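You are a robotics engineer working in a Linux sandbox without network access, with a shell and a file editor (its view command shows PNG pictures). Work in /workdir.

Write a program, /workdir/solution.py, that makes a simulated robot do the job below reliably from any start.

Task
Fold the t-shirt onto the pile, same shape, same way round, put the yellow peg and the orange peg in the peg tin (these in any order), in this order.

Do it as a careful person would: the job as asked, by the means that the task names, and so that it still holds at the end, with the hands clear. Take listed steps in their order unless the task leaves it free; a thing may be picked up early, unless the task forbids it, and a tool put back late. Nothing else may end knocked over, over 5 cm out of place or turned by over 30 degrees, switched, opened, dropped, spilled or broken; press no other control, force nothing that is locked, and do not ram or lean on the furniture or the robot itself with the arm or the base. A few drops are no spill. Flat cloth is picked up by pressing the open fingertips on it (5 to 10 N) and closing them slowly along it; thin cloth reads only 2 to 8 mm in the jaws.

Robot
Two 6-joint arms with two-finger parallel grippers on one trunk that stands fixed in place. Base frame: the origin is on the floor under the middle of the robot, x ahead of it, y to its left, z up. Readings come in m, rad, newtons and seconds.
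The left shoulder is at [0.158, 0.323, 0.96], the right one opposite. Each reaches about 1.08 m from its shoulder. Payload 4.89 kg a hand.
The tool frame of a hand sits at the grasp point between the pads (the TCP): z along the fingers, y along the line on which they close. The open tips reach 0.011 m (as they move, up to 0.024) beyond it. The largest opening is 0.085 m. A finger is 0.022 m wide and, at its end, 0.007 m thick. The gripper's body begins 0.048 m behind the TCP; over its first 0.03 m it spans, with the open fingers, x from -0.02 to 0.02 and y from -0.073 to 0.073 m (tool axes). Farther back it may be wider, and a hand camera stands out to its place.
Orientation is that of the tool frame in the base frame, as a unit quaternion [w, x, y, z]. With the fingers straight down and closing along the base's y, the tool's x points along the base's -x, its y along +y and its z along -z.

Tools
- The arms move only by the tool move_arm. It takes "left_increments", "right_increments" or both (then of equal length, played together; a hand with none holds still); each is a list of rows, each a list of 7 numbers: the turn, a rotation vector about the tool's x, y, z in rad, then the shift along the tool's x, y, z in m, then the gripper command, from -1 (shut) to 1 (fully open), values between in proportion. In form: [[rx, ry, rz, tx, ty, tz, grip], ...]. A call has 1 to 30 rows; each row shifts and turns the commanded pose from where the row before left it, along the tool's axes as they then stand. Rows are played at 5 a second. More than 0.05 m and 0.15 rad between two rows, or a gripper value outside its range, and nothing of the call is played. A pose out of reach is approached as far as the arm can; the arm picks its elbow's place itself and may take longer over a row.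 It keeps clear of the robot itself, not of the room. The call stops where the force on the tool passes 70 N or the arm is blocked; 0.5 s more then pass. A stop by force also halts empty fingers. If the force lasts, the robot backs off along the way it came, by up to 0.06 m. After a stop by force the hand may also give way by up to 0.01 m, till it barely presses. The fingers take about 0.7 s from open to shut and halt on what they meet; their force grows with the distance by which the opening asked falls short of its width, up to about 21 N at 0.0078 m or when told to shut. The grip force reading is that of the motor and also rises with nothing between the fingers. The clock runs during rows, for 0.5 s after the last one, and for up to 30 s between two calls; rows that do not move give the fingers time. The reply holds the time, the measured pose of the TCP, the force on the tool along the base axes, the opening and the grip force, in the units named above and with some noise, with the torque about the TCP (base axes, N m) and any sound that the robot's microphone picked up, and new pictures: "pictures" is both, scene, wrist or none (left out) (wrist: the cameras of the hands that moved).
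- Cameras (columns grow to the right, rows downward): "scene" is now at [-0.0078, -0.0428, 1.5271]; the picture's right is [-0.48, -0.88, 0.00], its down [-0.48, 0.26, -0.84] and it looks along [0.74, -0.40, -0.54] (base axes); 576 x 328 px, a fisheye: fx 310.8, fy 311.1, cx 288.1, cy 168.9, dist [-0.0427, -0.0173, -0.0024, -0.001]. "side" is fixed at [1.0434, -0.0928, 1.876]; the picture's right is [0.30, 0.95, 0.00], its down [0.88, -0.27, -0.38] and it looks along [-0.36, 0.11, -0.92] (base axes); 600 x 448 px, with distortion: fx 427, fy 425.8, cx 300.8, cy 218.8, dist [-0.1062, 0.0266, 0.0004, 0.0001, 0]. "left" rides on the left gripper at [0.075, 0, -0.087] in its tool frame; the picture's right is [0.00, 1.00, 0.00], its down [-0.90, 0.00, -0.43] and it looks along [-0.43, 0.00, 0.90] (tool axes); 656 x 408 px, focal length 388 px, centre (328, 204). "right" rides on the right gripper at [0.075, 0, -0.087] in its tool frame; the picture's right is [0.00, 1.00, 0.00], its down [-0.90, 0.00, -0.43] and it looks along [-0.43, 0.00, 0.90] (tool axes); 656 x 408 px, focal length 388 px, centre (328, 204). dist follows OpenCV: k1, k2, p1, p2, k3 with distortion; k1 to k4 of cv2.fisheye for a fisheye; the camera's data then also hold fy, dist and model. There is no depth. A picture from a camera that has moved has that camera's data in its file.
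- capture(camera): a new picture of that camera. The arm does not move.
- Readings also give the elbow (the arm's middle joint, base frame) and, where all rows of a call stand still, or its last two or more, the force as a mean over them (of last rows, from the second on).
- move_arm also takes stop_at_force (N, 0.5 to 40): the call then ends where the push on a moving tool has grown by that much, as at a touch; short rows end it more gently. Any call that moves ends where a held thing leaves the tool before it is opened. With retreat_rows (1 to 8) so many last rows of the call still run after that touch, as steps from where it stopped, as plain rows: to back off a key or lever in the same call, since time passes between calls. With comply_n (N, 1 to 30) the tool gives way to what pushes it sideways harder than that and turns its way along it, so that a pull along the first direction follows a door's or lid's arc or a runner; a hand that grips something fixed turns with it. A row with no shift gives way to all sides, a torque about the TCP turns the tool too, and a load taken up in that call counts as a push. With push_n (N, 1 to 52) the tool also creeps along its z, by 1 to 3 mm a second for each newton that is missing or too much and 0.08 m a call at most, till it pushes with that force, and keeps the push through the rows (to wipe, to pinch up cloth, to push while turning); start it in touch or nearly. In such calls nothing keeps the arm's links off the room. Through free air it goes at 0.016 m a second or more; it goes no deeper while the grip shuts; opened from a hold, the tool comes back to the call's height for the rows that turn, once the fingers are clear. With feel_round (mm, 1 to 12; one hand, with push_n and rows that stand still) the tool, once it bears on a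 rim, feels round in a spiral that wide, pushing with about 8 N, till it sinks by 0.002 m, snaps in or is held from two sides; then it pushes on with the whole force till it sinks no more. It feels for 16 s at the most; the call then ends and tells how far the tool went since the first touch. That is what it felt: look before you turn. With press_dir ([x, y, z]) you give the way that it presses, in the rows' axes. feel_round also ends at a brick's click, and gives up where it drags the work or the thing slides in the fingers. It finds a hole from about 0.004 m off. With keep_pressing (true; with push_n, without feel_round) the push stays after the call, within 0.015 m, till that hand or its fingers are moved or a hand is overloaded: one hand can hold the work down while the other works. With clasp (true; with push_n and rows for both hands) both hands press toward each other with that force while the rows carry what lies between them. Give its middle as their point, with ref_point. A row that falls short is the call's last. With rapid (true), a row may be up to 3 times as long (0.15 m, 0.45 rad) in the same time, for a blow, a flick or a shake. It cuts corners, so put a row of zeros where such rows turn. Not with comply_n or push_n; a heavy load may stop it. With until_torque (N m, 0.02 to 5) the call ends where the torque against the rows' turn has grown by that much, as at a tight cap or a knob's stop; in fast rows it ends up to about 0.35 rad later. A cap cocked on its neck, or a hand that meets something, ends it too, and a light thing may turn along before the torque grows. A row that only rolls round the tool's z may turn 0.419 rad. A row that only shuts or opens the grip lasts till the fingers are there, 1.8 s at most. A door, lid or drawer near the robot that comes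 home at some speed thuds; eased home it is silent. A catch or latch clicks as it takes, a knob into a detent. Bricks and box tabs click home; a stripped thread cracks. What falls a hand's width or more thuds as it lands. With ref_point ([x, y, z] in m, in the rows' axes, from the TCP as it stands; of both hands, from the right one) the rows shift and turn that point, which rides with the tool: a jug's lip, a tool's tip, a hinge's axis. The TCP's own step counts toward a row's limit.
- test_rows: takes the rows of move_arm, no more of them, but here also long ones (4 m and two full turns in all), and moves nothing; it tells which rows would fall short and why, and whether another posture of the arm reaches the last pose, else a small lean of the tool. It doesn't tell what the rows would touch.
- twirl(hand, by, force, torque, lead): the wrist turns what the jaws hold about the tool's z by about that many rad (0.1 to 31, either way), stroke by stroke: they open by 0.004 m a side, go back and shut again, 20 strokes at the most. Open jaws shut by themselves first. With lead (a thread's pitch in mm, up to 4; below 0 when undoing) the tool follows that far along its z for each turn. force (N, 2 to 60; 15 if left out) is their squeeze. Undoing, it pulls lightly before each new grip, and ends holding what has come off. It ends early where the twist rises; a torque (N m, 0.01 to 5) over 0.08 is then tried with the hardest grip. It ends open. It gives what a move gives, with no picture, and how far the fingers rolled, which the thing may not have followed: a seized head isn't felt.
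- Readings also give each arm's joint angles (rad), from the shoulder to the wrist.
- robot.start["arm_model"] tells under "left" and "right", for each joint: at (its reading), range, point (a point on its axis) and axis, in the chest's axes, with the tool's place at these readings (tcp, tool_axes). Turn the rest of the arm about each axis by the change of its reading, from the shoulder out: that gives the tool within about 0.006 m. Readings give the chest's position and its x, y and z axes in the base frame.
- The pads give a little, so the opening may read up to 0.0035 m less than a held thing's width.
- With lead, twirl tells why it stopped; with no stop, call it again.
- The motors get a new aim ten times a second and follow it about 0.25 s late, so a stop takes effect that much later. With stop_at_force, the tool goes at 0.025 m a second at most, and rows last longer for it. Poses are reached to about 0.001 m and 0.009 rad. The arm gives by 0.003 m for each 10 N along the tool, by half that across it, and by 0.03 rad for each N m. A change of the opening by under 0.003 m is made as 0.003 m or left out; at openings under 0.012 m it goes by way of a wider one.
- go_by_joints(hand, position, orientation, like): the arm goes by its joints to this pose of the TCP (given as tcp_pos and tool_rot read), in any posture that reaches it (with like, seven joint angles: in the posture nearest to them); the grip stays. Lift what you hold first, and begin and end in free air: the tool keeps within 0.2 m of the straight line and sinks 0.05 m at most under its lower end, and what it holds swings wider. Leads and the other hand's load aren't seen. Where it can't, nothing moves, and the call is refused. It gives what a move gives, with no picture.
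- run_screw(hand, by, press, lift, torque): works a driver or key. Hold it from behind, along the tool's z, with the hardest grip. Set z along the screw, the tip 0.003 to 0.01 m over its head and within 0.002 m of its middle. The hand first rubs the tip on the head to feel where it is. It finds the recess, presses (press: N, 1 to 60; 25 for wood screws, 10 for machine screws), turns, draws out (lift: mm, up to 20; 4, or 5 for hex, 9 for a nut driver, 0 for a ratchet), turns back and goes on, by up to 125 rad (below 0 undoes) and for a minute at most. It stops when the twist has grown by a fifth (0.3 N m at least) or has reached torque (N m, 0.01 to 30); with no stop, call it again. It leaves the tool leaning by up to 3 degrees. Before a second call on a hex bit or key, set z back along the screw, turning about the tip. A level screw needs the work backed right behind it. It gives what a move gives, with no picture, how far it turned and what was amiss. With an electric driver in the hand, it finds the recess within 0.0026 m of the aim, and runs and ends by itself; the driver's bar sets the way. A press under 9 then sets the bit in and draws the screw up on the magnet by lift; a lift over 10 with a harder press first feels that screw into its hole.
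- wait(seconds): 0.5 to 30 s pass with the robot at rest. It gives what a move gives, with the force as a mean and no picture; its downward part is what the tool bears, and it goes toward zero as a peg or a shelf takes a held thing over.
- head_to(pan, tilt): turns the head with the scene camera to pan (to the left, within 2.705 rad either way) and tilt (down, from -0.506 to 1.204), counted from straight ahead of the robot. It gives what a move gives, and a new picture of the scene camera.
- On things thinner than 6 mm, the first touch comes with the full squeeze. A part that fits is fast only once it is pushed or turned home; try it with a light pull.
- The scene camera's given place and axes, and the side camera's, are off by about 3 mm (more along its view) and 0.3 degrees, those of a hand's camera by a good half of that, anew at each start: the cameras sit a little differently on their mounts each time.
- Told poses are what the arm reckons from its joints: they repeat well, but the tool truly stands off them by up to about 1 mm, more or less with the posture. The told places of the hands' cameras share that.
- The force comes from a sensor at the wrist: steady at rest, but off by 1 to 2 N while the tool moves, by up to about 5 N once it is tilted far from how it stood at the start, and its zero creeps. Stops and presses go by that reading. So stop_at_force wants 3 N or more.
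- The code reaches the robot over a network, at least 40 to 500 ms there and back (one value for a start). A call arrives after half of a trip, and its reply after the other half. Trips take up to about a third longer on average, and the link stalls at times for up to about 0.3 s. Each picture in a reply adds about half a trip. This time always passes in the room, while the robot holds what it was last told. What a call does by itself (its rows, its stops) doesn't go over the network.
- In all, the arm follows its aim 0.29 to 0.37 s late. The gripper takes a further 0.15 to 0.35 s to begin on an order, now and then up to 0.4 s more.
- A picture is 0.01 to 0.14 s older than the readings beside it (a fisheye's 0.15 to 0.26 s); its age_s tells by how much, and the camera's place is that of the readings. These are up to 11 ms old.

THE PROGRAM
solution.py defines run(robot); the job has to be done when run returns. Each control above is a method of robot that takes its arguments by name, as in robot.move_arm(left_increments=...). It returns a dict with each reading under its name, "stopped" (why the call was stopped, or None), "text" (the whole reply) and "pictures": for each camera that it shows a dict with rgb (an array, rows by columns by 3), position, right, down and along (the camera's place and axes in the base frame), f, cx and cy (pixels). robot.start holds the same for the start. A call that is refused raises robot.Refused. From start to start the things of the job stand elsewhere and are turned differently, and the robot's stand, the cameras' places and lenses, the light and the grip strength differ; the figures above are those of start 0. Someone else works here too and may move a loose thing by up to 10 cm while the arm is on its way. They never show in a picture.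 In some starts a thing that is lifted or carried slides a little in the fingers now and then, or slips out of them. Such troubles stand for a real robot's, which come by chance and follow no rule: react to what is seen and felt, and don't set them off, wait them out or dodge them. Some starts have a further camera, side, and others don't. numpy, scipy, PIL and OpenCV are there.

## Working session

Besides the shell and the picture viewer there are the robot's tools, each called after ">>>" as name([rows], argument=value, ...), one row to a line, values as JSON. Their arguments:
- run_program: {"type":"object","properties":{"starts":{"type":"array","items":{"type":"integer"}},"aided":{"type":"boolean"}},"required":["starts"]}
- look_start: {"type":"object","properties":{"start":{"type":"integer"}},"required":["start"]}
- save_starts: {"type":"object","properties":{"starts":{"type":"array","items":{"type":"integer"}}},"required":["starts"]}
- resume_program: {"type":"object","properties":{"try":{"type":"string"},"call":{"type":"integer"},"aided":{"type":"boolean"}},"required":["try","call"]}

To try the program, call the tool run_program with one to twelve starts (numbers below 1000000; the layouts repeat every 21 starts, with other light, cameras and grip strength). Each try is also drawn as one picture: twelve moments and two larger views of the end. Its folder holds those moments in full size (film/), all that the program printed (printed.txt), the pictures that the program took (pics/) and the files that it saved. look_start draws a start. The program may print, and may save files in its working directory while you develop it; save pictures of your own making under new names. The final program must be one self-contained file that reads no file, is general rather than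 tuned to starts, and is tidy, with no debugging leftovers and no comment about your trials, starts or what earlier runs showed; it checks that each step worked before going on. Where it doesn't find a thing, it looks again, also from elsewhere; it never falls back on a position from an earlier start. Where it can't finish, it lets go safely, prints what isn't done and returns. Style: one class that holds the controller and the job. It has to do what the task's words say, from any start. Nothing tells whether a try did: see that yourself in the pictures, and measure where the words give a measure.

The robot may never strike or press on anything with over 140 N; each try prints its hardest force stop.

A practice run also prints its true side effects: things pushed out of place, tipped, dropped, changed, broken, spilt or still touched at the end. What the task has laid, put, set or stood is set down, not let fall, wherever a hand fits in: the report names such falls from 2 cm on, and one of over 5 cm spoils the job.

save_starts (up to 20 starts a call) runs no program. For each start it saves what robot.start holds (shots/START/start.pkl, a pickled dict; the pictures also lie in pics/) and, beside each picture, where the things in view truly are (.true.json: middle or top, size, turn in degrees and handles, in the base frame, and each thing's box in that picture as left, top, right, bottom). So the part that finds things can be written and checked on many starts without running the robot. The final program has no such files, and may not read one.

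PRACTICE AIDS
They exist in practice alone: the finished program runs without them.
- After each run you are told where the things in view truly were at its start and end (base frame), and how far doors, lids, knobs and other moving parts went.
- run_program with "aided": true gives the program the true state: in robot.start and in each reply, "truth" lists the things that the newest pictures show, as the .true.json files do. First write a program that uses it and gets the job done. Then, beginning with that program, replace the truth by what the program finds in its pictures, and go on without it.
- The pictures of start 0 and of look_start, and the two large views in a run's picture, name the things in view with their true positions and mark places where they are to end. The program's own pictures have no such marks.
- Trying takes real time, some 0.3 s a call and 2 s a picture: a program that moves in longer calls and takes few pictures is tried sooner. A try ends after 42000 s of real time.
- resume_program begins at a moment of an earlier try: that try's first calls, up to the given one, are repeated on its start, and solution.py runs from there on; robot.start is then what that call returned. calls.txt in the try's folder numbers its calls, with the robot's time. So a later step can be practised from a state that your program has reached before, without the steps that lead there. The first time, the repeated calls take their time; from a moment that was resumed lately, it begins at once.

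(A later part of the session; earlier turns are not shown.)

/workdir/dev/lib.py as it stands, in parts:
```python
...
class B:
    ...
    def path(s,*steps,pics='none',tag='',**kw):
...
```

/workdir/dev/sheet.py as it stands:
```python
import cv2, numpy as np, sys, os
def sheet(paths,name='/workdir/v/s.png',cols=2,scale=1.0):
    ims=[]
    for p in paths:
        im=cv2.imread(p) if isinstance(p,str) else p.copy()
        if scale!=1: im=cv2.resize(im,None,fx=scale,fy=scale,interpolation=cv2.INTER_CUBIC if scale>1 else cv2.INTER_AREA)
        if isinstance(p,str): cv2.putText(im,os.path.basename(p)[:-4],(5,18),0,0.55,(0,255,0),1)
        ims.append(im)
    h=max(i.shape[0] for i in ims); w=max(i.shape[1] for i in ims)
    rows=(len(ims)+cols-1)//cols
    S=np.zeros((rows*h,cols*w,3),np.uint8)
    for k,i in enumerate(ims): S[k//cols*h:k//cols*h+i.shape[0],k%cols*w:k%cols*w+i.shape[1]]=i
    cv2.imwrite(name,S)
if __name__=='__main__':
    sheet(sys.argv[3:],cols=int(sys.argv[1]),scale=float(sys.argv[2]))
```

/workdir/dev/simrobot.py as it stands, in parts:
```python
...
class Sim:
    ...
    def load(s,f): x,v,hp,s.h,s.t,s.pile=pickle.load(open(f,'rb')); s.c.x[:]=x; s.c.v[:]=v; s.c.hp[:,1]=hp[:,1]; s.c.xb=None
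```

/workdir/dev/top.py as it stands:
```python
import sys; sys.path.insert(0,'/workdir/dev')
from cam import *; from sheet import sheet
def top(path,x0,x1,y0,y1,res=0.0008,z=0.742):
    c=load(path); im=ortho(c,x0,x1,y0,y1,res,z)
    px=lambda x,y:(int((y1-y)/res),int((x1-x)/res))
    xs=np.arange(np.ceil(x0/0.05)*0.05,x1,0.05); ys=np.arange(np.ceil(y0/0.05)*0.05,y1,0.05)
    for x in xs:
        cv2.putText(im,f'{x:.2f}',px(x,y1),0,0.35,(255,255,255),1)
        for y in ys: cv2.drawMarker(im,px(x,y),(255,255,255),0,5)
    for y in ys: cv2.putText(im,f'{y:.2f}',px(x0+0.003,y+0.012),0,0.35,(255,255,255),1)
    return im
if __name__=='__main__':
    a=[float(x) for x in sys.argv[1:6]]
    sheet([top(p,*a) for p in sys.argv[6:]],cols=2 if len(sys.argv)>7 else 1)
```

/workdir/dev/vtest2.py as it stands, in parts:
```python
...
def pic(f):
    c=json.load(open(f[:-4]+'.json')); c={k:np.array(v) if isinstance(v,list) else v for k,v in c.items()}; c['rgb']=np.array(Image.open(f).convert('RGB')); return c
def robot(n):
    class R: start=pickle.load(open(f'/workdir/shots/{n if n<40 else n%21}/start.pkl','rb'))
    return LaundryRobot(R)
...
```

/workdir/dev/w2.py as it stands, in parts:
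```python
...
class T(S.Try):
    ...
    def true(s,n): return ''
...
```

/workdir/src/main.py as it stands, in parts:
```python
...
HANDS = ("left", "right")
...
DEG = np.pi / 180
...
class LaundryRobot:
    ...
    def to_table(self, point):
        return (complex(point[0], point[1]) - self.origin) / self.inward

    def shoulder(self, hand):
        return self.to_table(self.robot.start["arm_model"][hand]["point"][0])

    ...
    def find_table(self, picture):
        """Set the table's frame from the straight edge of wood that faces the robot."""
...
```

View /workdir/v/s.png

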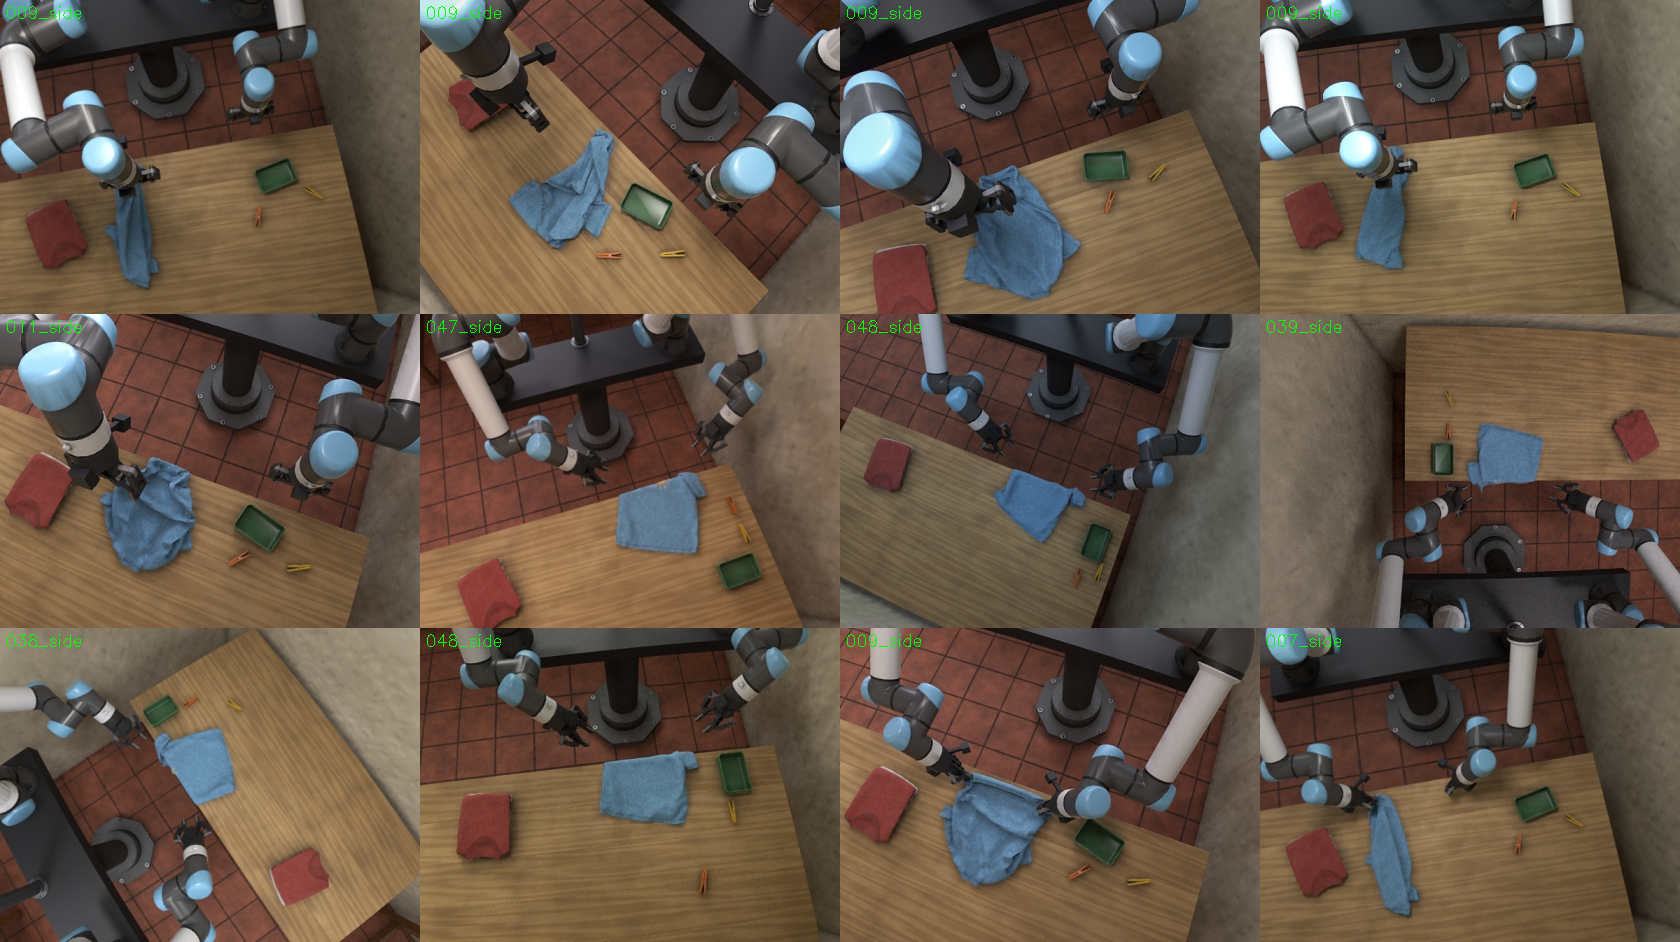

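```bash
cd /workdir; cat > /tmp/z.py <<'P'
import sys,glob; sys.path.insert(0,'dev')
from cam import *; from sheet import sheet
import cv2
ims=[]
for n in [0,3,13,14,19,8,1,4]:
    fs=sorted(glob.glob(f'runs/009_start{n}/pics/*_scene.png'))
    side=sorted(glob.glob(f'runs/009_start{n}/pics/*_side.png'))[1]
    k=int(side.split('/')[-1][:3])
    for j in (3,2,1):
        im=cv2.imread(f'runs/009_start{n}/pics/{k-j:03d}_scene.png').astype(int)
        m=(im[...,0]-im[...,2]>35); m[:, :120]=0; m[:,420:]=0
        m=cv2.morphologyEx(m.astype(np.uint8),cv2.MORPH_OPEN,np.ones((5,5)))
        c,l,st,ce=cv2.connectedComponentsWithStats(m)
        best=max(range(1,c),key=lambda i:st[i,4]*(abs(ce[i,0]-240)<70)) 
        x,y=ce[best].astype(int); y=min(max(y,70),328-70)
        t=cv2.resize(im[y-70:y+70,x-80:x+80].astype(np.uint8),None,fx=2,fy=2,interpolation=cv2.INTER_CUBIC)
        cv2.putText(t,f'{n}',(3,15),0,0.5,(0,255,0),1); ims.append(t)
sheet(ims,cols=6)
P
python /tmp/z.py
```

```text
(no output)
```

View /workdir/v/s.png

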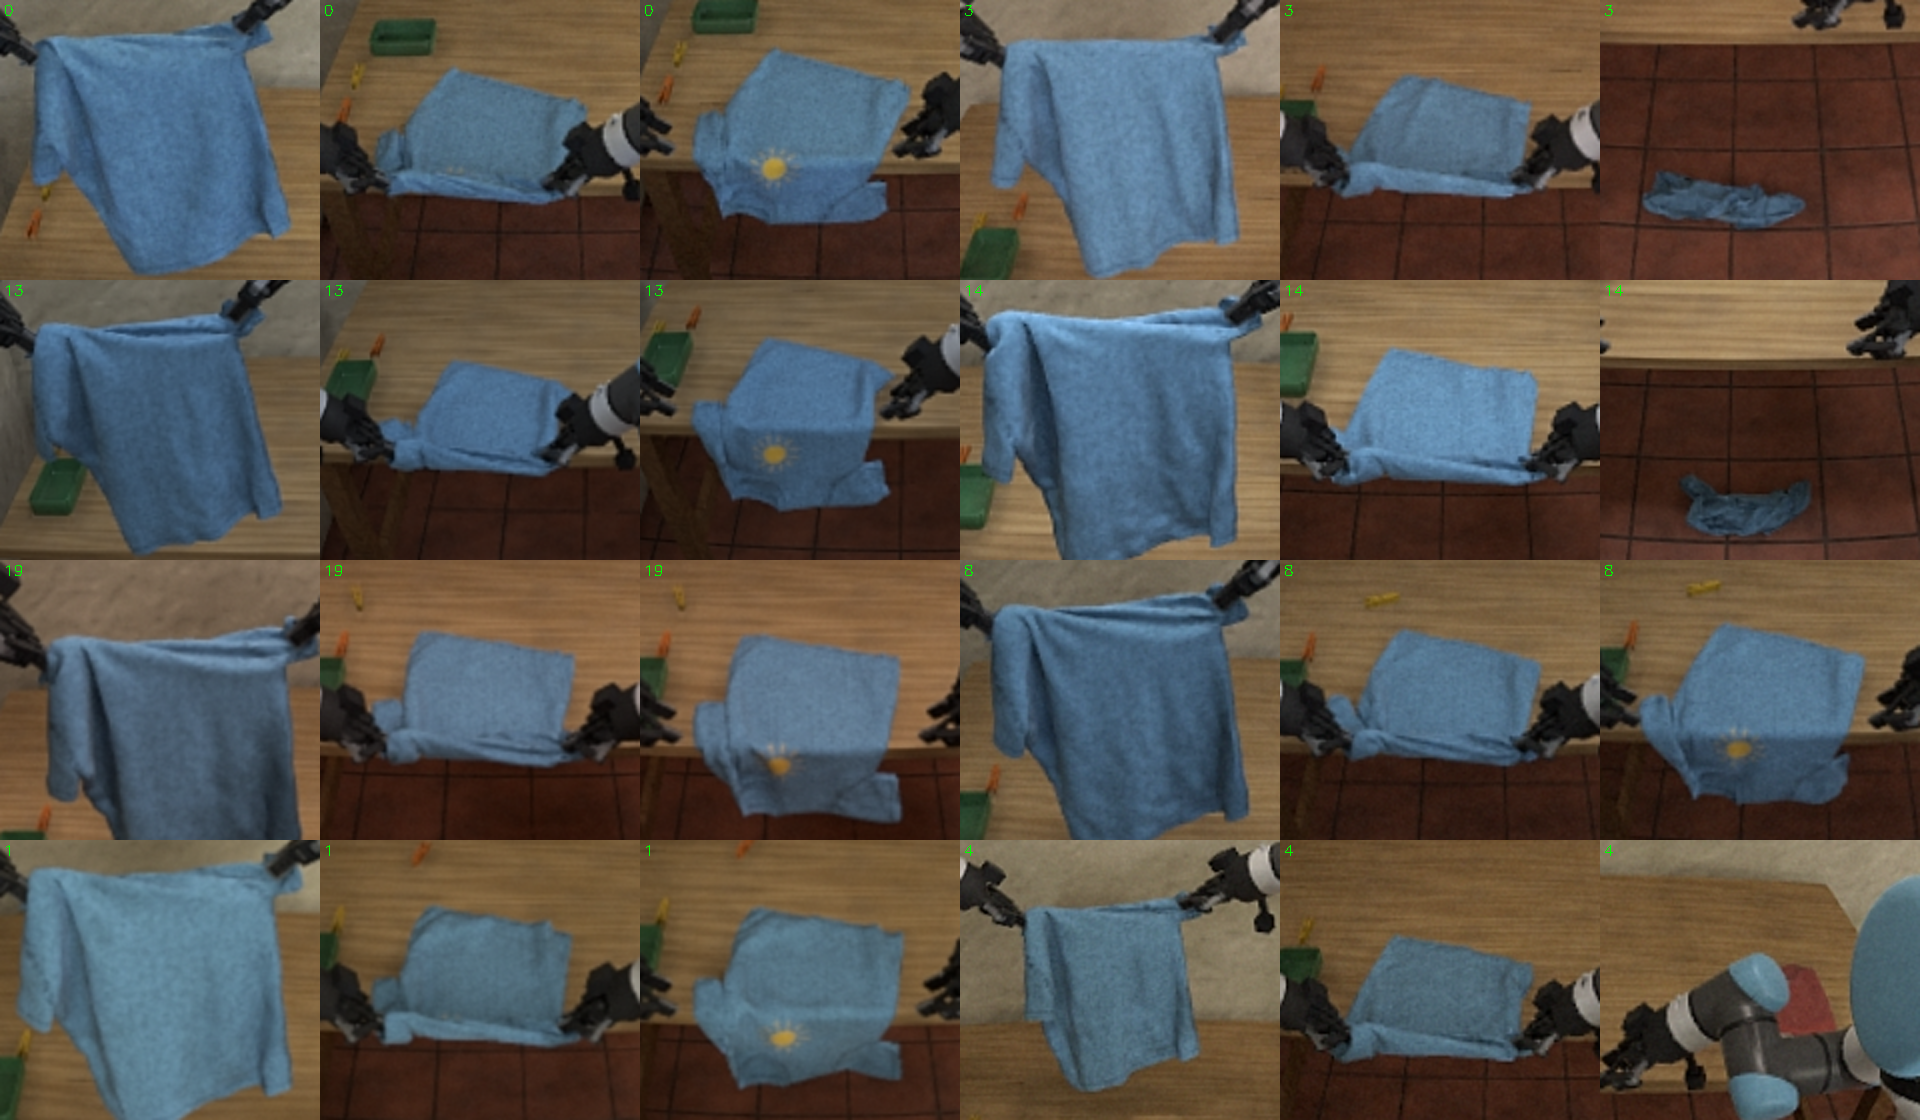

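```bash
cd /workdir; grep -h '   !' runs/00[3-9]_*/printed.txt | sed 's/[0-9.]\+/N/g' | sort | uniq -c | sort -rn | head -20; grep -l "left the\|no longer\|slip" runs/*/printed.txt; grep -h "moved.*False" runs/*/printed.txt; python - <<'P'
import re,glob
for f in sorted(glob.glob('/workdir/runs/00[89]_*/printed.txt')):
    seen={}
    for l in open(f):
        m=re.search(r'>> (?:survey )?(tin|yellow peg|orange peg) .*true (\S+j)',l)
        mv=re.search(r'>> moved (yellow peg|orange peg)',l)
        if mv: seen.pop(mv.group(1),None)
        if 'carry<slide_tin' in l: seen.pop('tin',None)
        if m:
            z=complex(m.group(2))
            if m.group(1) in seen and abs(z-seen[m.group(1)])>0.008: print(f,l.strip()[:100],seen[m.group(1)])
            seen[m.group(1)]=z
P
```

```text
     19    ! stopped in row N (right hand): the force on the tool changed by as much as was asked; the commanded pose now lies on the row's line, as far along as the tool got
     18    ! stopped in row N (left hand): the force on the tool changed by as much as was asked; the commanded pose now lies on the row's line, as far along as the tool got
      8    ! left hand out of reach, approached as far as the arm can: row N (row N: joint N at its end (N is at the shoulder); short by N m and N rad)
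      5    ! taken
      4    ! right hand out of reach, approached as far as the arm can: row N (row N: joint N at its end (N is at the shoulder); short by N m and N rad)
      2    ! stopped in row N (left hand): the held thing left the tool; the commanded pose is now the measured one
      1    ! stopped in row N (right hand): the held thing left the tool; the commanded pose is now the measured one
      1    ! right hand out of reach, approached as far as the arm can: row N (row N: the arm would meet the other arm; short by N m and N rad)
      1    ! left hand out of reach, approached as far as the arm can: row N (row N: the arm would meet the other arm; short by N m and N rad)
      1    ! heard: thud, thud, thud, thud
runs/006_start10/printed.txt
runs/006_start31/printed.txt
```

```bash
cd /workdir; python - <<'P'
import sys; sys.path.insert(0,'dev')
from top import top; from sheet import sheet
P='runs/009_start0/pics/'
ims=[top(P+'062_left.png',0.62,1.05,-0.15,0.35,0.0008,0.744)]
for f,z in (('069_right',0.79),('075_right',0.8),('081_right',0.81),('067_side',0.79),('079_side',0.81)):
    ims.append(top(P+f+'.png',0.6,1.03,-0.45,0.05,0.0008,z))
sheet(ims,cols=3)
P
```

```text
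(no output)
```

View /workdir/v/s.png

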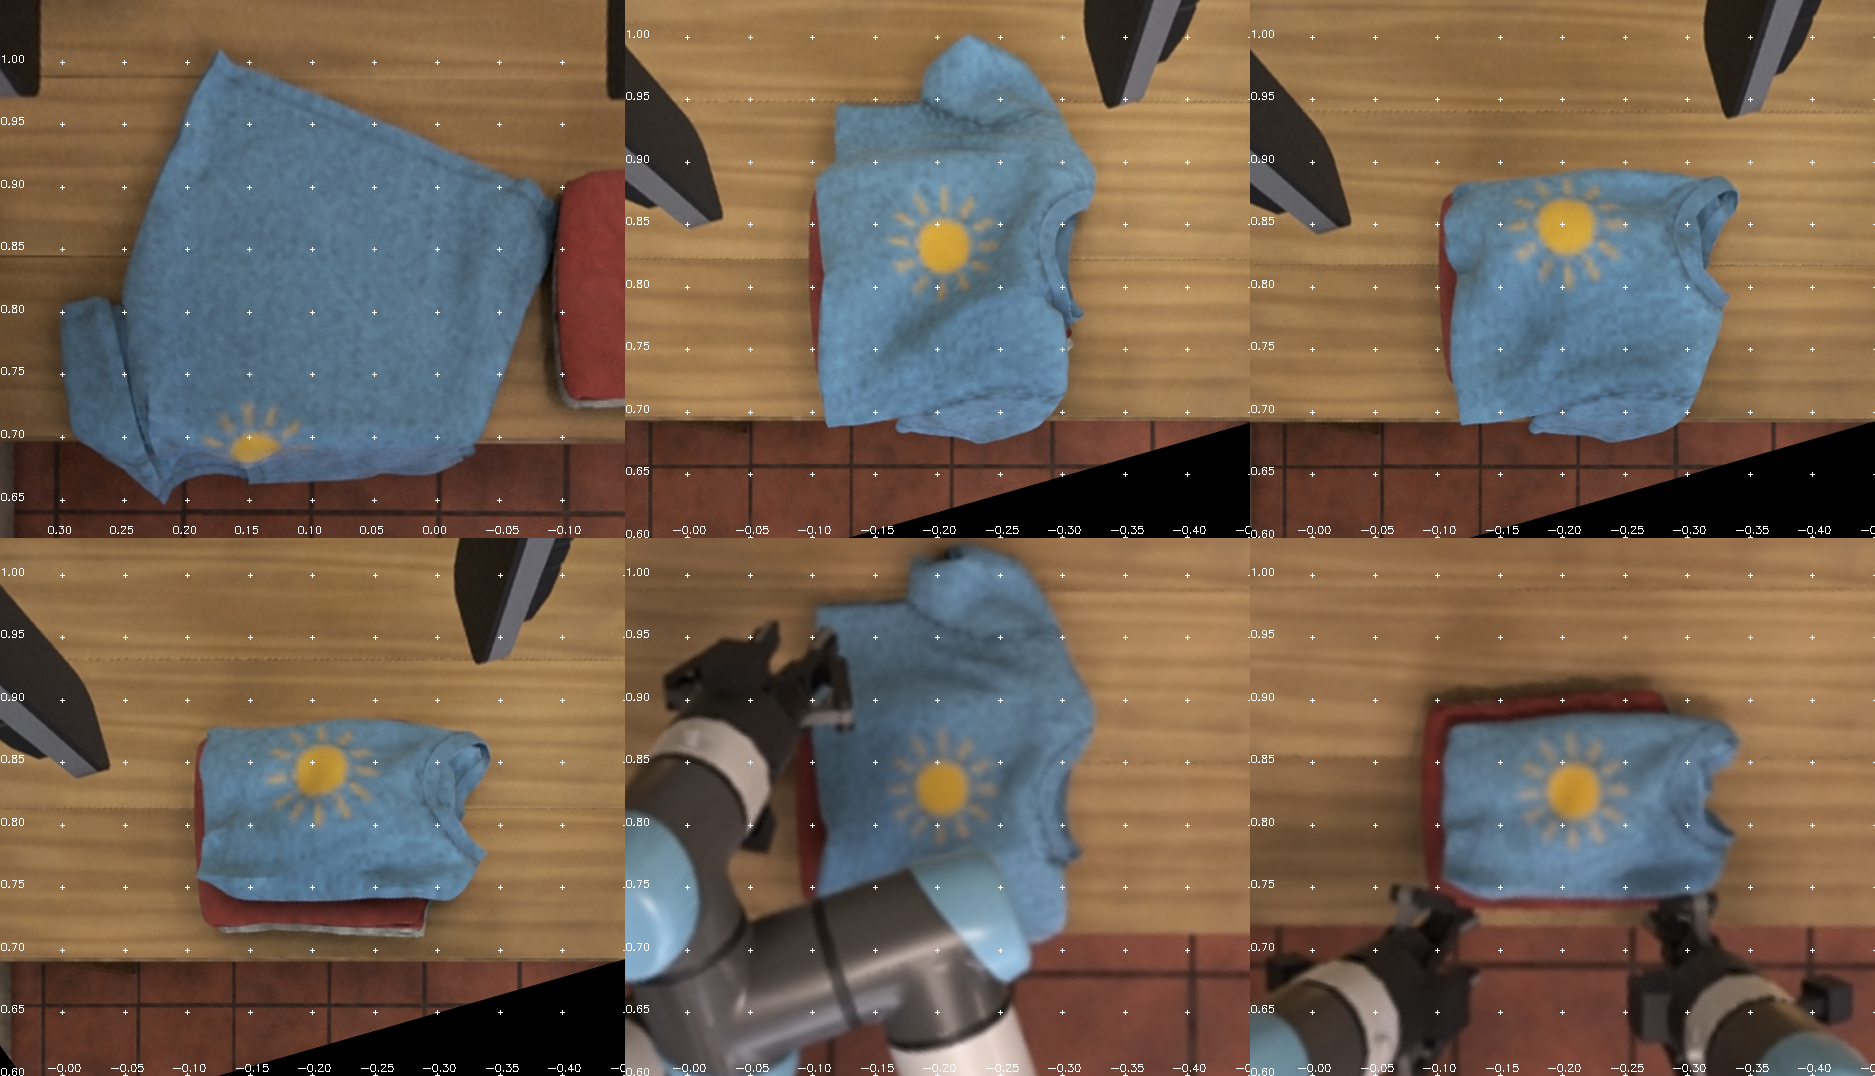

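```bash
cd /workdir; ls runs/009_start9/pics | grep png; P=runs/009_start9/pics; python dev/sheet.py 3 0.8 $P/000_side.png $(ls $P/*_scene.png | tail -n 2) $(ls $P/*_right.png | tail -n 5); cat $P/000_scene.true.json 2>/dev/null | head -c 1500; cat dev/vtest2.py
```

```text
000_left.png
000_right.png
000_scene.png
000_side.png
002_scene.png
003_scene.png
005_scene.png
007_right.png
009_right.png
012_right.png
014_right.png
017_right.png
import sys,json,glob,pickle,time; sys.path[:0]=['/workdir/src','/workdir/dev']
from main import *; from PIL import Image
def pic(f):
    c=json.load(open(f[:-4]+'.json')); c={k:np.array(v) if isinstance(v,list) else v for k,v in c.items()}; c['rgb']=np.array(Image.open(f).convert('RGB')); return c
def robot(n):
    class R: start=pickle.load(open(f'/workdir/shots/{n if n<40 else n%21}/start.pkl','rb'))
    return LaundryRobot(R)
if __name__=='__main__':
  for s,f in [(s,None) for s in range(40)]+[(n,f'runs/008_start{n}/pics/004_scene.png') for n in (0,3,8,9,13,14,17,19)]:
    L=robot(s); p=pic(f) if f else L.robot.start['pictures']['scene']
    ok=L.find_table(p); o=f'{s:2d} {ok} edge {abs(L.origin):.3f} ang {np.angle(L.inward)/DEG:5.1f} ends {L.table_ends[0]:.2f} {L.table_ends[1]:.2f} |'
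    T={}
    for g in glob.glob(f'/workdir/shots/{s}/pics/*.true.json'):
        for t in json.load(open(g))['things']: T[t['name']]=t
    for n,k in (('shirt','sky'),('pile','red'),('tin','tin'),('yellow peg','yellow'),('orange peg','orange')):
        at=L.rough_place(p,n); t=[v for q,v in T.items() if k in q]
        o+=f' {n[:3]} '+('  ---' if at is None else f"{abs(at-L.to_table(t[0].get('centre',t[0].get('top'))))*1000:5.0f}" if t else f'{at.imag:5.2f}')
    print(o)
```

View /workdir/v/s.png

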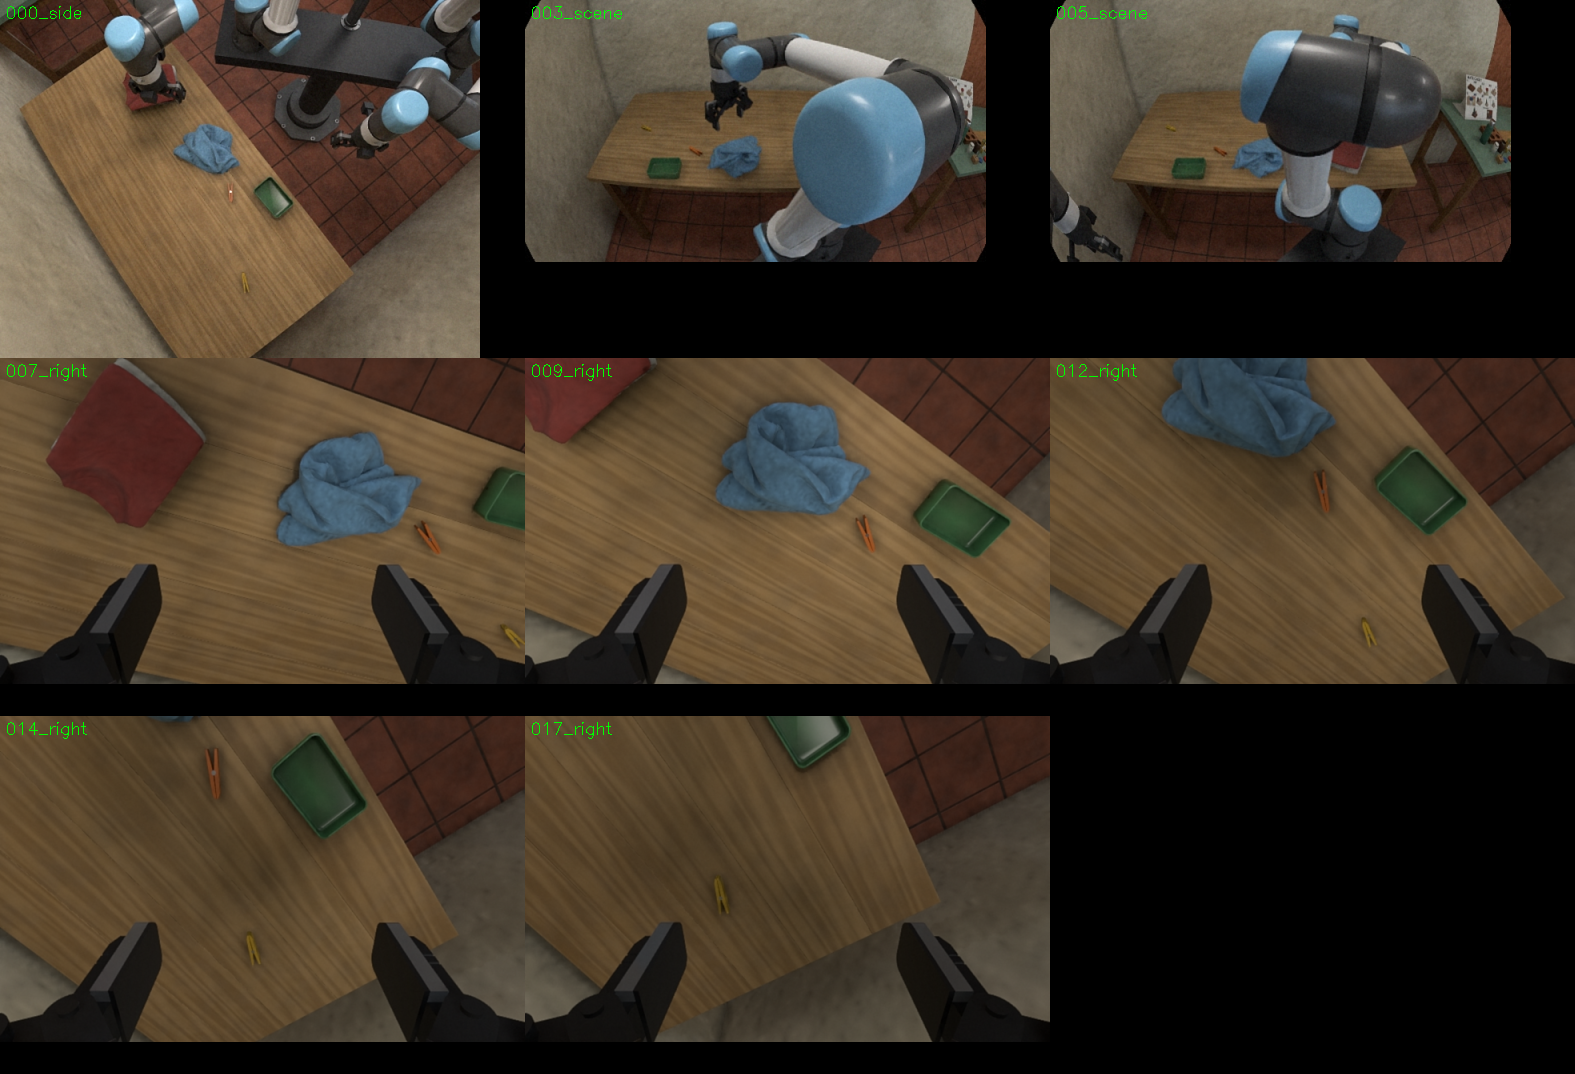

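```bash
cd /workdir; cat > /tmp/a.py <<'P'
import sys; sys.path[:0]=['/workdir/src','/workdir/dev']
from vtest2 import *
L=robot(9); print(L.find_table(pic('runs/009_start9/pics/002_scene.png')),L.table_ends); print(L.find_table(pic('runs/009_start9/pics/003_scene.png')),L.table_ends,L.origin,np.angle(L.inward)/DEG)
print([L.shoulder(h) for h in HANDS])
T={}
for g in glob.glob(f'/workdir/shots/9/pics/*.true.json'):
    for t in json.load(open(g))['things']: T[t['name']]=t
for k,t in T.items(): print(k,np.round(L.to_table(t.get('centre',t.get('top'))),3),t.get('yaw'))
import re
for f in sorted(glob.glob('/workdir/runs/009_*/printed.txt')):
    t=open(f).read()
    m=re.search(r'survey shirt \S+ true (\S+)',t); p=re.search(r'pinch<spread.* l: (\S+) .* r: (\S+) ',t)
    a=re.search(r'>> pile .* true (\S+)',t); b=re.search(r'>> see pile .* true (\S+)',t)
    if m and p: print(f[14:26],np.round((complex(p[1])+complex(p[2]))/2-complex(m[1]),3),np.round(complex(a[1])-complex(b[1]),3))
P
python /tmp/a.py; cat dev/w2.py dev/many.sh; sed -n 1,200p dev/world.py
```

```text
True (np.float64(-0.4800000000000175), np.float64(0.7499999999999563))
True (np.float64(-0.2550000000000223), np.float64(0.7499999999999563)) (0.42524931331779015-0.41743878066643925j) -44.468963966867534
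[np.complex128(-0.8472978380397627+0.34175597419263054j), np.complex128(-0.25885867990992223-0.25769323731693905j)]
sky blue t-shirt (0.167+0.014j) None
yellow peg (0.357+0.508j) -161.0
peg tin (0.078+0.321j) -132.0
orange peg (0.194+0.207j) 11.0
folded red t-shirt (0.198-0.347j) -160.0
folded white t-shirt (0.191-0.35j) -162.0
009_start0/p (0.032+0.009j) 0j
009_start1/p (0.023+0.019j) 0j
009_start11/ (0.025+0.009j) 0j
009_start13/ (0.023+0.016j) 0j
009_start14/ (0.028+0.008j) 0j
009_start16/ (0.024+0.013j) 0j
009_start19/ (0.028+0.013j) 0j
009_start20/ (0.03+0.008j) 0j
009_start3/p (0.029+0.019j) 0j
009_start4/p (0.022+0.02j) 0j
009_start8/p (0.027+0.011j) 0j
import sys; sys.path[:0]=['/workdir/dev','/workdir']
from world import *; import solution as S
kw=eval('dict('+sys.argv[2]+')'); MAT={k:kw.pop(k) for k in list(kw) if k in('ell','mu','mut','h','drag','fric','quad','seam','ks','kc','L')}; O=kw.get
r=World(O('n',3),O('pa',0),**MAT); DEG=S.DEG
cap=r.capture
def capture(camera):
    if camera=='side': r.shot('',size=0.5); raise r.Refused
    return cap(camera)
r.capture=capture
class T(S.Try):
    def move(s,*steps,**o):
        for st in steps:
            for h in HANDS:
                if h in st:
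                    p=st[h]; sp=s.spare_reach(h,p); q=p.yaw-s.heading(h,p.at)
                    if sp<0.004 or abs(q)>2.95 or abs(p.lean)>55*DEG: print(f'  ? {h} at {p.at:.2f} z{p.height:.2f} spare {sp:.3f} q6 {q/DEG:.0f} lean {abs(p.lean)/DEG:.0f}')
        return super().move(*steps,**o)
    def true(s,n): return ''
    def key(s): return O('n',3)
    def pinch(s,G,*a):
        if r.heap is not None:
            r.heap=None; r.cloth=True; s.e=r.edge; r.edge=0; r.c.flat((s.e-0.05,s.shirt_line),np.pi,1); r.run(0.2)
            pt=lambda u,v:s.to_table(r.c.x[r.c.find(u,v)]); G={'left':S.Pose(pt(-0.075,0.03),0,-70*DEG,0j,0.04),'right':S.Pose(pt(0.19,0.1),0,70*DEG,0j,0.04)}
            super().pinch(G); mv=s.move
            def m2(*st,**o): del s.move; x=mv(*st); r.edge=s.e; return x
            s.move=m2
        else: super().pinch(G,*a)
try: T(r).do_job()
finally:
    r.shot('end',size=0.4); cv2.imwrite(f'/workdir/v/{sys.argv[1]}.png',np.hstack(r.shots))
#!/bin/bash
# many.sh script "args1" "args2" ... -> v/s.png
export OMP_NUM_THREADS=1 OPENBLAS_NUM_THREADS=1; cd /workdir; sc=$1; shift; rm -f v/m[0-9]*.png; i=0
for a in "$@"; do printf 'm%02d\0%s\0' $i "$a"; i=$((i+1)); done | xargs -0 -n2 -P2 sh -c "timeout 560 python3 dev/$sc \"\$0\" \"\$1\" > v/\$0.txt 2>&1 || tail -4 v/\$0.txt"
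python3 dev/sheet.py ${COLS:-1} ${SC:-1} v/m[0-9]*.png
import sys,json,glob,pickle; sys.path[:0]=['/workdir/src','/workdir/dev']
from simrobot import *; from sheet import sheet
import main as M
EDGE={**dict.fromkeys((1,2,10,12,14,18,19,20),.6),**dict.fromkeys((7,8,11,16),.65),**dict.fromkeys((0,3,4,5,6,15,17),.7),13:.75}
PILEY={0:-.62,1:-.56,2:-.59,3:-.43,4:-.47,5:-.48,6:-.55,7:-.55,8:-.56,10:-.46,11:-.48,12:-.46,13:-.48,14:-.42,15:-.58,16:-.6,17:-.4,18:-.5,19:-.6,20:-.61}
u=lambda a:np.exp(1j*a); CO=np.array([1+1j,-1+1j,-1-1j,1-1j]); box=lambda c,a,l,w:c+(CO.real*l+1j*CO.imag*w)/2*u(a)
WOOD=np.array([150,120,80.]); col=lambda a,b,l=0:WOOD*np.exp(np.array([a,0,b])+l)
class World(Sim):
    def __init__(s,n,pa=0,cloth=True,**k):
        s.d=pickle.load(open(f'/workdir/shots/{n}/start.pkl','rb')); e=EDGE[n]; super().__init__(edge=e,pile=(e+0.22,PILEY[n],np.radians(pa)),**k)
        T={}
        for f in glob.glob(f'/workdir/shots/{n}/pics/*.true.json'):
            for t in json.load(open(f))['things']: T[t['name']]=t
        g=lambda k:[complex(*T[k].get('centre',T[k].get('top'))[:2]),np.radians(T[k].get('yaw',0))]
        s.o={'tin':g('peg tin'),'yellow':g('yellow peg'),'orange':g('orange peg')}; s.heap=g('sky blue t-shirt')[0]; s.ends=(s.heap.imag-0.61,s.heap.imag+0.79); s.held={}; s.cloth=False; s.pan=0; s.pics=[]; s.tc=0; s.c.flat((3,3),0,1)
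    @property
    def start(s): return {**s.d,**s.rep()}
    def tick(s):
        if s.cloth:
            near=min(np.linalg.norm(s.c.x[:,:3]-H.p,axis=1).min() for H in s.h.values())<0.07 or np.abs(s.c.v).max()>0.01; s.tc+=0.02*near
            super().tick()
        else:
            s.t+=0.02
            for H in s.h.values(): H.p=H.p+(H.cp-H.p)*0.2; H.p1=H.p.copy(); H.R=H.R1=H.cR; H.w+=np.clip(H.cw-H.w,-.003,.003)
        for h,H in s.h.items():
            R=H.R.as_matrix(); tip=H.p+ext(H.w)*R[:,2]; z=tip[2]-ZT; c=complex(*tip[:2]); y=complex(*R[:2,1]); ya=np.angle(y)
            if h in s.held:
                k,dp,da=s.held[h]; s.o[k]=[c+dp*u(ya),ya+da]
                if H.cw>0.02: del s.held[h]
            elif H.cw<H.w+1e-4 and H.cw<0.016 and H.w<0.02 and z<0.03:
                for k,(p,a) in s.o.items():
                    l=(c-p)/u(a)
                    if (abs(max(abs(l.real)-.07,abs(l.imag)-.045))<.012) if k=='tin' else abs(l.real)<.03 and abs(l.imag)<.018: s.held[h]=(k,(p-c)/u(ya),a-ya if k=='tin' else np.pi/2)
            if z<0.02 and H.w>0.05:
                for _ in range(30):
                    pc=complex(*s.pile[:2]); moved=0
                    for g in(1,-1):
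                        f=c+g*y*(H.w/2+0.0035); l=(f-pc)/u(s.pile[2]); dx,dy=0.1255-abs(l.real),0.1055-abs(l.imag)
                        if min(dx,dy)>1e-4:
                            n=-np.sign(l.real) if dx<dy else -1j*np.sign(l.imag); d=min(dx,dy)*n
                            key=(h,g); an=getattr(s,'an',{}); s.an=an; an.setdefault(key,l); tg=((l-an[key])/n).imag; tg=np.clip(tg,-0.5*abs(d),0.5*abs(d)); d=(d+1j*n*tg)*0.3
                            m=(np.conj(l)*d).imag/0.1**2; q=d*u(s.pile[2]); s.pile[0]+=q.real; s.pile[1]+=q.imag; s.pile[2]+=m; moved=1
                            if s.cloth and s.c.x[:,2].min()>ZT+0.02:
                                x=s.c.x[:,0]+1j*s.c.x[:,1]; x=(x-pc)*u(m)+pc+q; s.c.x[:,0]=x.real; s.c.x[:,1]=x.imag
                            pc=complex(*s.pile[:2])
                    if not moved: break
                s.an={(h,g):(c+g*y*(H.w/2+0.0035)-pc)/u(s.pile[2]) for g in(1,-1)}
    def rep(s):
        r=super().rep()
        for h in s.held: r[h+'_opening']=0.0029 if s.held[h][0]=='tin' else 0.0156
        return r
    def move_arm(s,**k):
        for h in HANDS:
            for r in k.get(h+'_increments',[]):
                f=3 if k.get('rapid') else 1; assert np.linalg.norm(r[:3])<=0.15*f and np.linalg.norm(r[3:6])<=0.05*f,r
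        r=super().move_arm(**k)
        if k.get('stop_at_force'):
            for h in HANDS:
                H=s.h[h]; tip=H.p+ext(H.w)*H.R.as_matrix()[:,2]; d=s.support(tip)-tip[2]
                if h+'_increments' in k and d>0:
                    for p in(H.p,H.p1,H.cp): p[2]+=d
                    r=s.rep(); r['stopped']='force'
        return r
    def head_to(s,pan,tilt): s.pan,s.tilt=pan,tilt; s.t+=1; return s.capture('scene')
    def capture(s,camera):
        if camera=='scene':
            c=dict(s.d['pictures']['scene']); p,t=s.pan,s.tilt; c['along']=np.array([np.cos(p)*np.cos(t),np.sin(p)*np.cos(t),-np.sin(t)]); c['right']=np.array([np.sin(p),-np.cos(p),0]); c['down']=np.cross(c['along'],c['right']); W,Hh=576,328
        else:
            H=s.h[camera]; R=H.R.as_matrix(); c=dict(position=H.p+R@[0.075,0,-0.087],right=R[:,1],down=R@[-0.903,0,-0.43],along=R@[-0.43,0,0.903],f=388,cx=328,cy=204); W,Hh=656,408
        from cam import ray
        d=ray(c,np.dstack(np.meshgrid(np.arange(W),np.arange(Hh)))).reshape(Hh,W,3); P=c['position']+d*((ZT-c['position'][2])/np.minimum(d[...,2:],-1e-3))
        on=(P[...,0]>s.edge-(0.016 if camera=='scene' else 0))&(P[...,0]<s.edge+0.75)&(P[...,1]>s.ends[0])&(P[...,1]<s.ends[1]); im=np.where(on[...,None],WOOD,col(0.4,0.15,-0.8)).astype(np.uint8)
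        pj=lambda p:np.stack(M.LaundryRobot.project(c,p),-1)
        def prism(q,z0,z1,cl):
            p=np.array([[v.real,v.imag,ZT+z] for v in q for z in(z0,z1)])
            if ((p-c['position'])@c['along']).min()>0.03: cv2.fillConvexPoly(im,cv2.convexHull((pj(p)*16).astype(np.int32)),cl.tolist(),cv2.LINE_AA,4)
        pc=complex(*s.pile[:2]); prism(box(pc,s.pile[2],.229,.189),0,.021,col(-.22,.38)); prism(box(pc,s.pile[2],.229,.189),.021,.042,col(.45,.28,-.5)); prism(box(pc+.108*u(s.pile[2]),s.pile[2],.015,.08),.042,.042,WOOD)
        prism(box(*s.o['tin'],.14,.09),.02,.04,col(-.62,0,-.2)); prism(box(*s.o['yellow'],.074,.017),0,.016,col(0,-.6)); prism(box(*s.o['orange'],.074,.017),0,.016,col(.35,-.35,-.3))
        if s.heap is not None: prism(s.heap+np.array([0.14j,-0.09+0.05j,-0.07-0.08j,0.08-0.11j,0.08+0.06j]),0,0.01,col(-.55,.57))
        if s.cloth:
            ci,m,z,ids=s.c.draw(lambda x:np.c_[pj(x),(x-c['position'])@c['along']],W,Hh,c['along']); sh=ci.max(2,keepdims=True)/235.*0.5+0.55
            sun=(ci[...,2]>1.5*ci[...,0].astype(float))&(ci[...,1]>1.5*ci[...,0].astype(float)); im=np.where(m[...,None],np.where(sun[...,None],col(0,-.5),col(-.55,.57))*sh,im).clip(0,255).astype(np.uint8)
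        c['rgb']=im; c.pop('tints',None); r=s.rep(); r['pictures']={camera:c}; s.pics.append(im[...,::-1]); return r
```

```bash
cd /workdir; cat > /tmp/a.py <<'P'
import re,glob,numpy as np
E=[]
for f in sorted(glob.glob('/workdir/runs/009_*/printed.txt')):
    L=open(f).read().split('\n')
    for i,l in enumerate(L):
        m=re.search(r'>> see pile (\S+) (\S+) true (\S+) (\S+)',l)
        if m and 'capture' in L[i-1]:
            h=complex(re.search(r'r: (\S+) ',L[i-2])[1]); e=complex(m[1])-complex(m[3]); way=complex(m[1])-h; way/=abs(way)
            ya=np.radians(float(m[4])+90)
            E.append((e/way,e/np.exp(1j*ya),(float(m[2])-float(m[4])-90+90)%180-90,np.cos(ya-np.angle(way)),np.sin(ya-np.angle(way))))
E=np.array(E); print(len(E))
for c in (0,1): print(E[:,c].mean().round(4),E[:,c].real.std().round(4),E[:,c].imag.std().round(4))
print(E[:,2].real.mean(),E[:,2].real.std())
A=np.c_[np.ones(len(E)),E[:,3]+1j*E[:,4]]; x=np.linalg.lstsq(A,E[:,0],rcond=None)[0]; print(x.round(4),np.abs(A@x-E[:,0]).mean())
P
python /tmp/a.py; python - <<'P'
import json
for t in json.load(open('/workdir/shots/0/pics/000_side.true.json'))['things']: print(t)
P
```

```text
42
(-0.0006+0.0008j) 0.0029 0.0027
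(-0.0022+0.0006j) 0.0024 0.0024
0.2952380952380947 0.9146824536032733
[-0.0002-0.0012j -0.0027+0.0012j] 0.0029174112856692213
{'name': 'sky blue t-shirt', 'centre': [0.887, -0.328, 0.766], 'corners': [[0.962, -0.439, 0.747], [0.946, -0.229, 0.748], [0.787, -0.267, 0.745], [0.808, -0.389, 0.771]], 'top_z': 0.813, 'own_corners': [[0.903, -0.338, 0.741], [0.883, -0.274, 0.741], [0.87, -0.234, 0.745], [0.934, -0.414, 0.741]], 'lies_open': 0.24, 'neck': [0.914, -0.216, 0.741], 'box': [152, 312, 249, 402]}
{'name': 'yellow peg', 'centre': [1.012, 0.033, 0.748], 'size': [0.074, 0.018, 0.016], 'yaw': 162.0, 'tilt': 0, 'foot_top_z': [0.74, 0.756], 'box': [341, 348, 349, 379]}
{'name': 'peg tin', 'top': [0.823, 0.038, 0.744], 'size': [0.13, 0.08], 'yaw': -107.0}
{'name': 'orange peg', 'centre': [0.934, 0.26, 0.748], 'size': [0.074, 0.018, 0.016], 'yaw': 30.0, 'tilt': 0, 'foot_top_z': [0.74, 0.756], 'box': [402, 296, 428, 319]}
```

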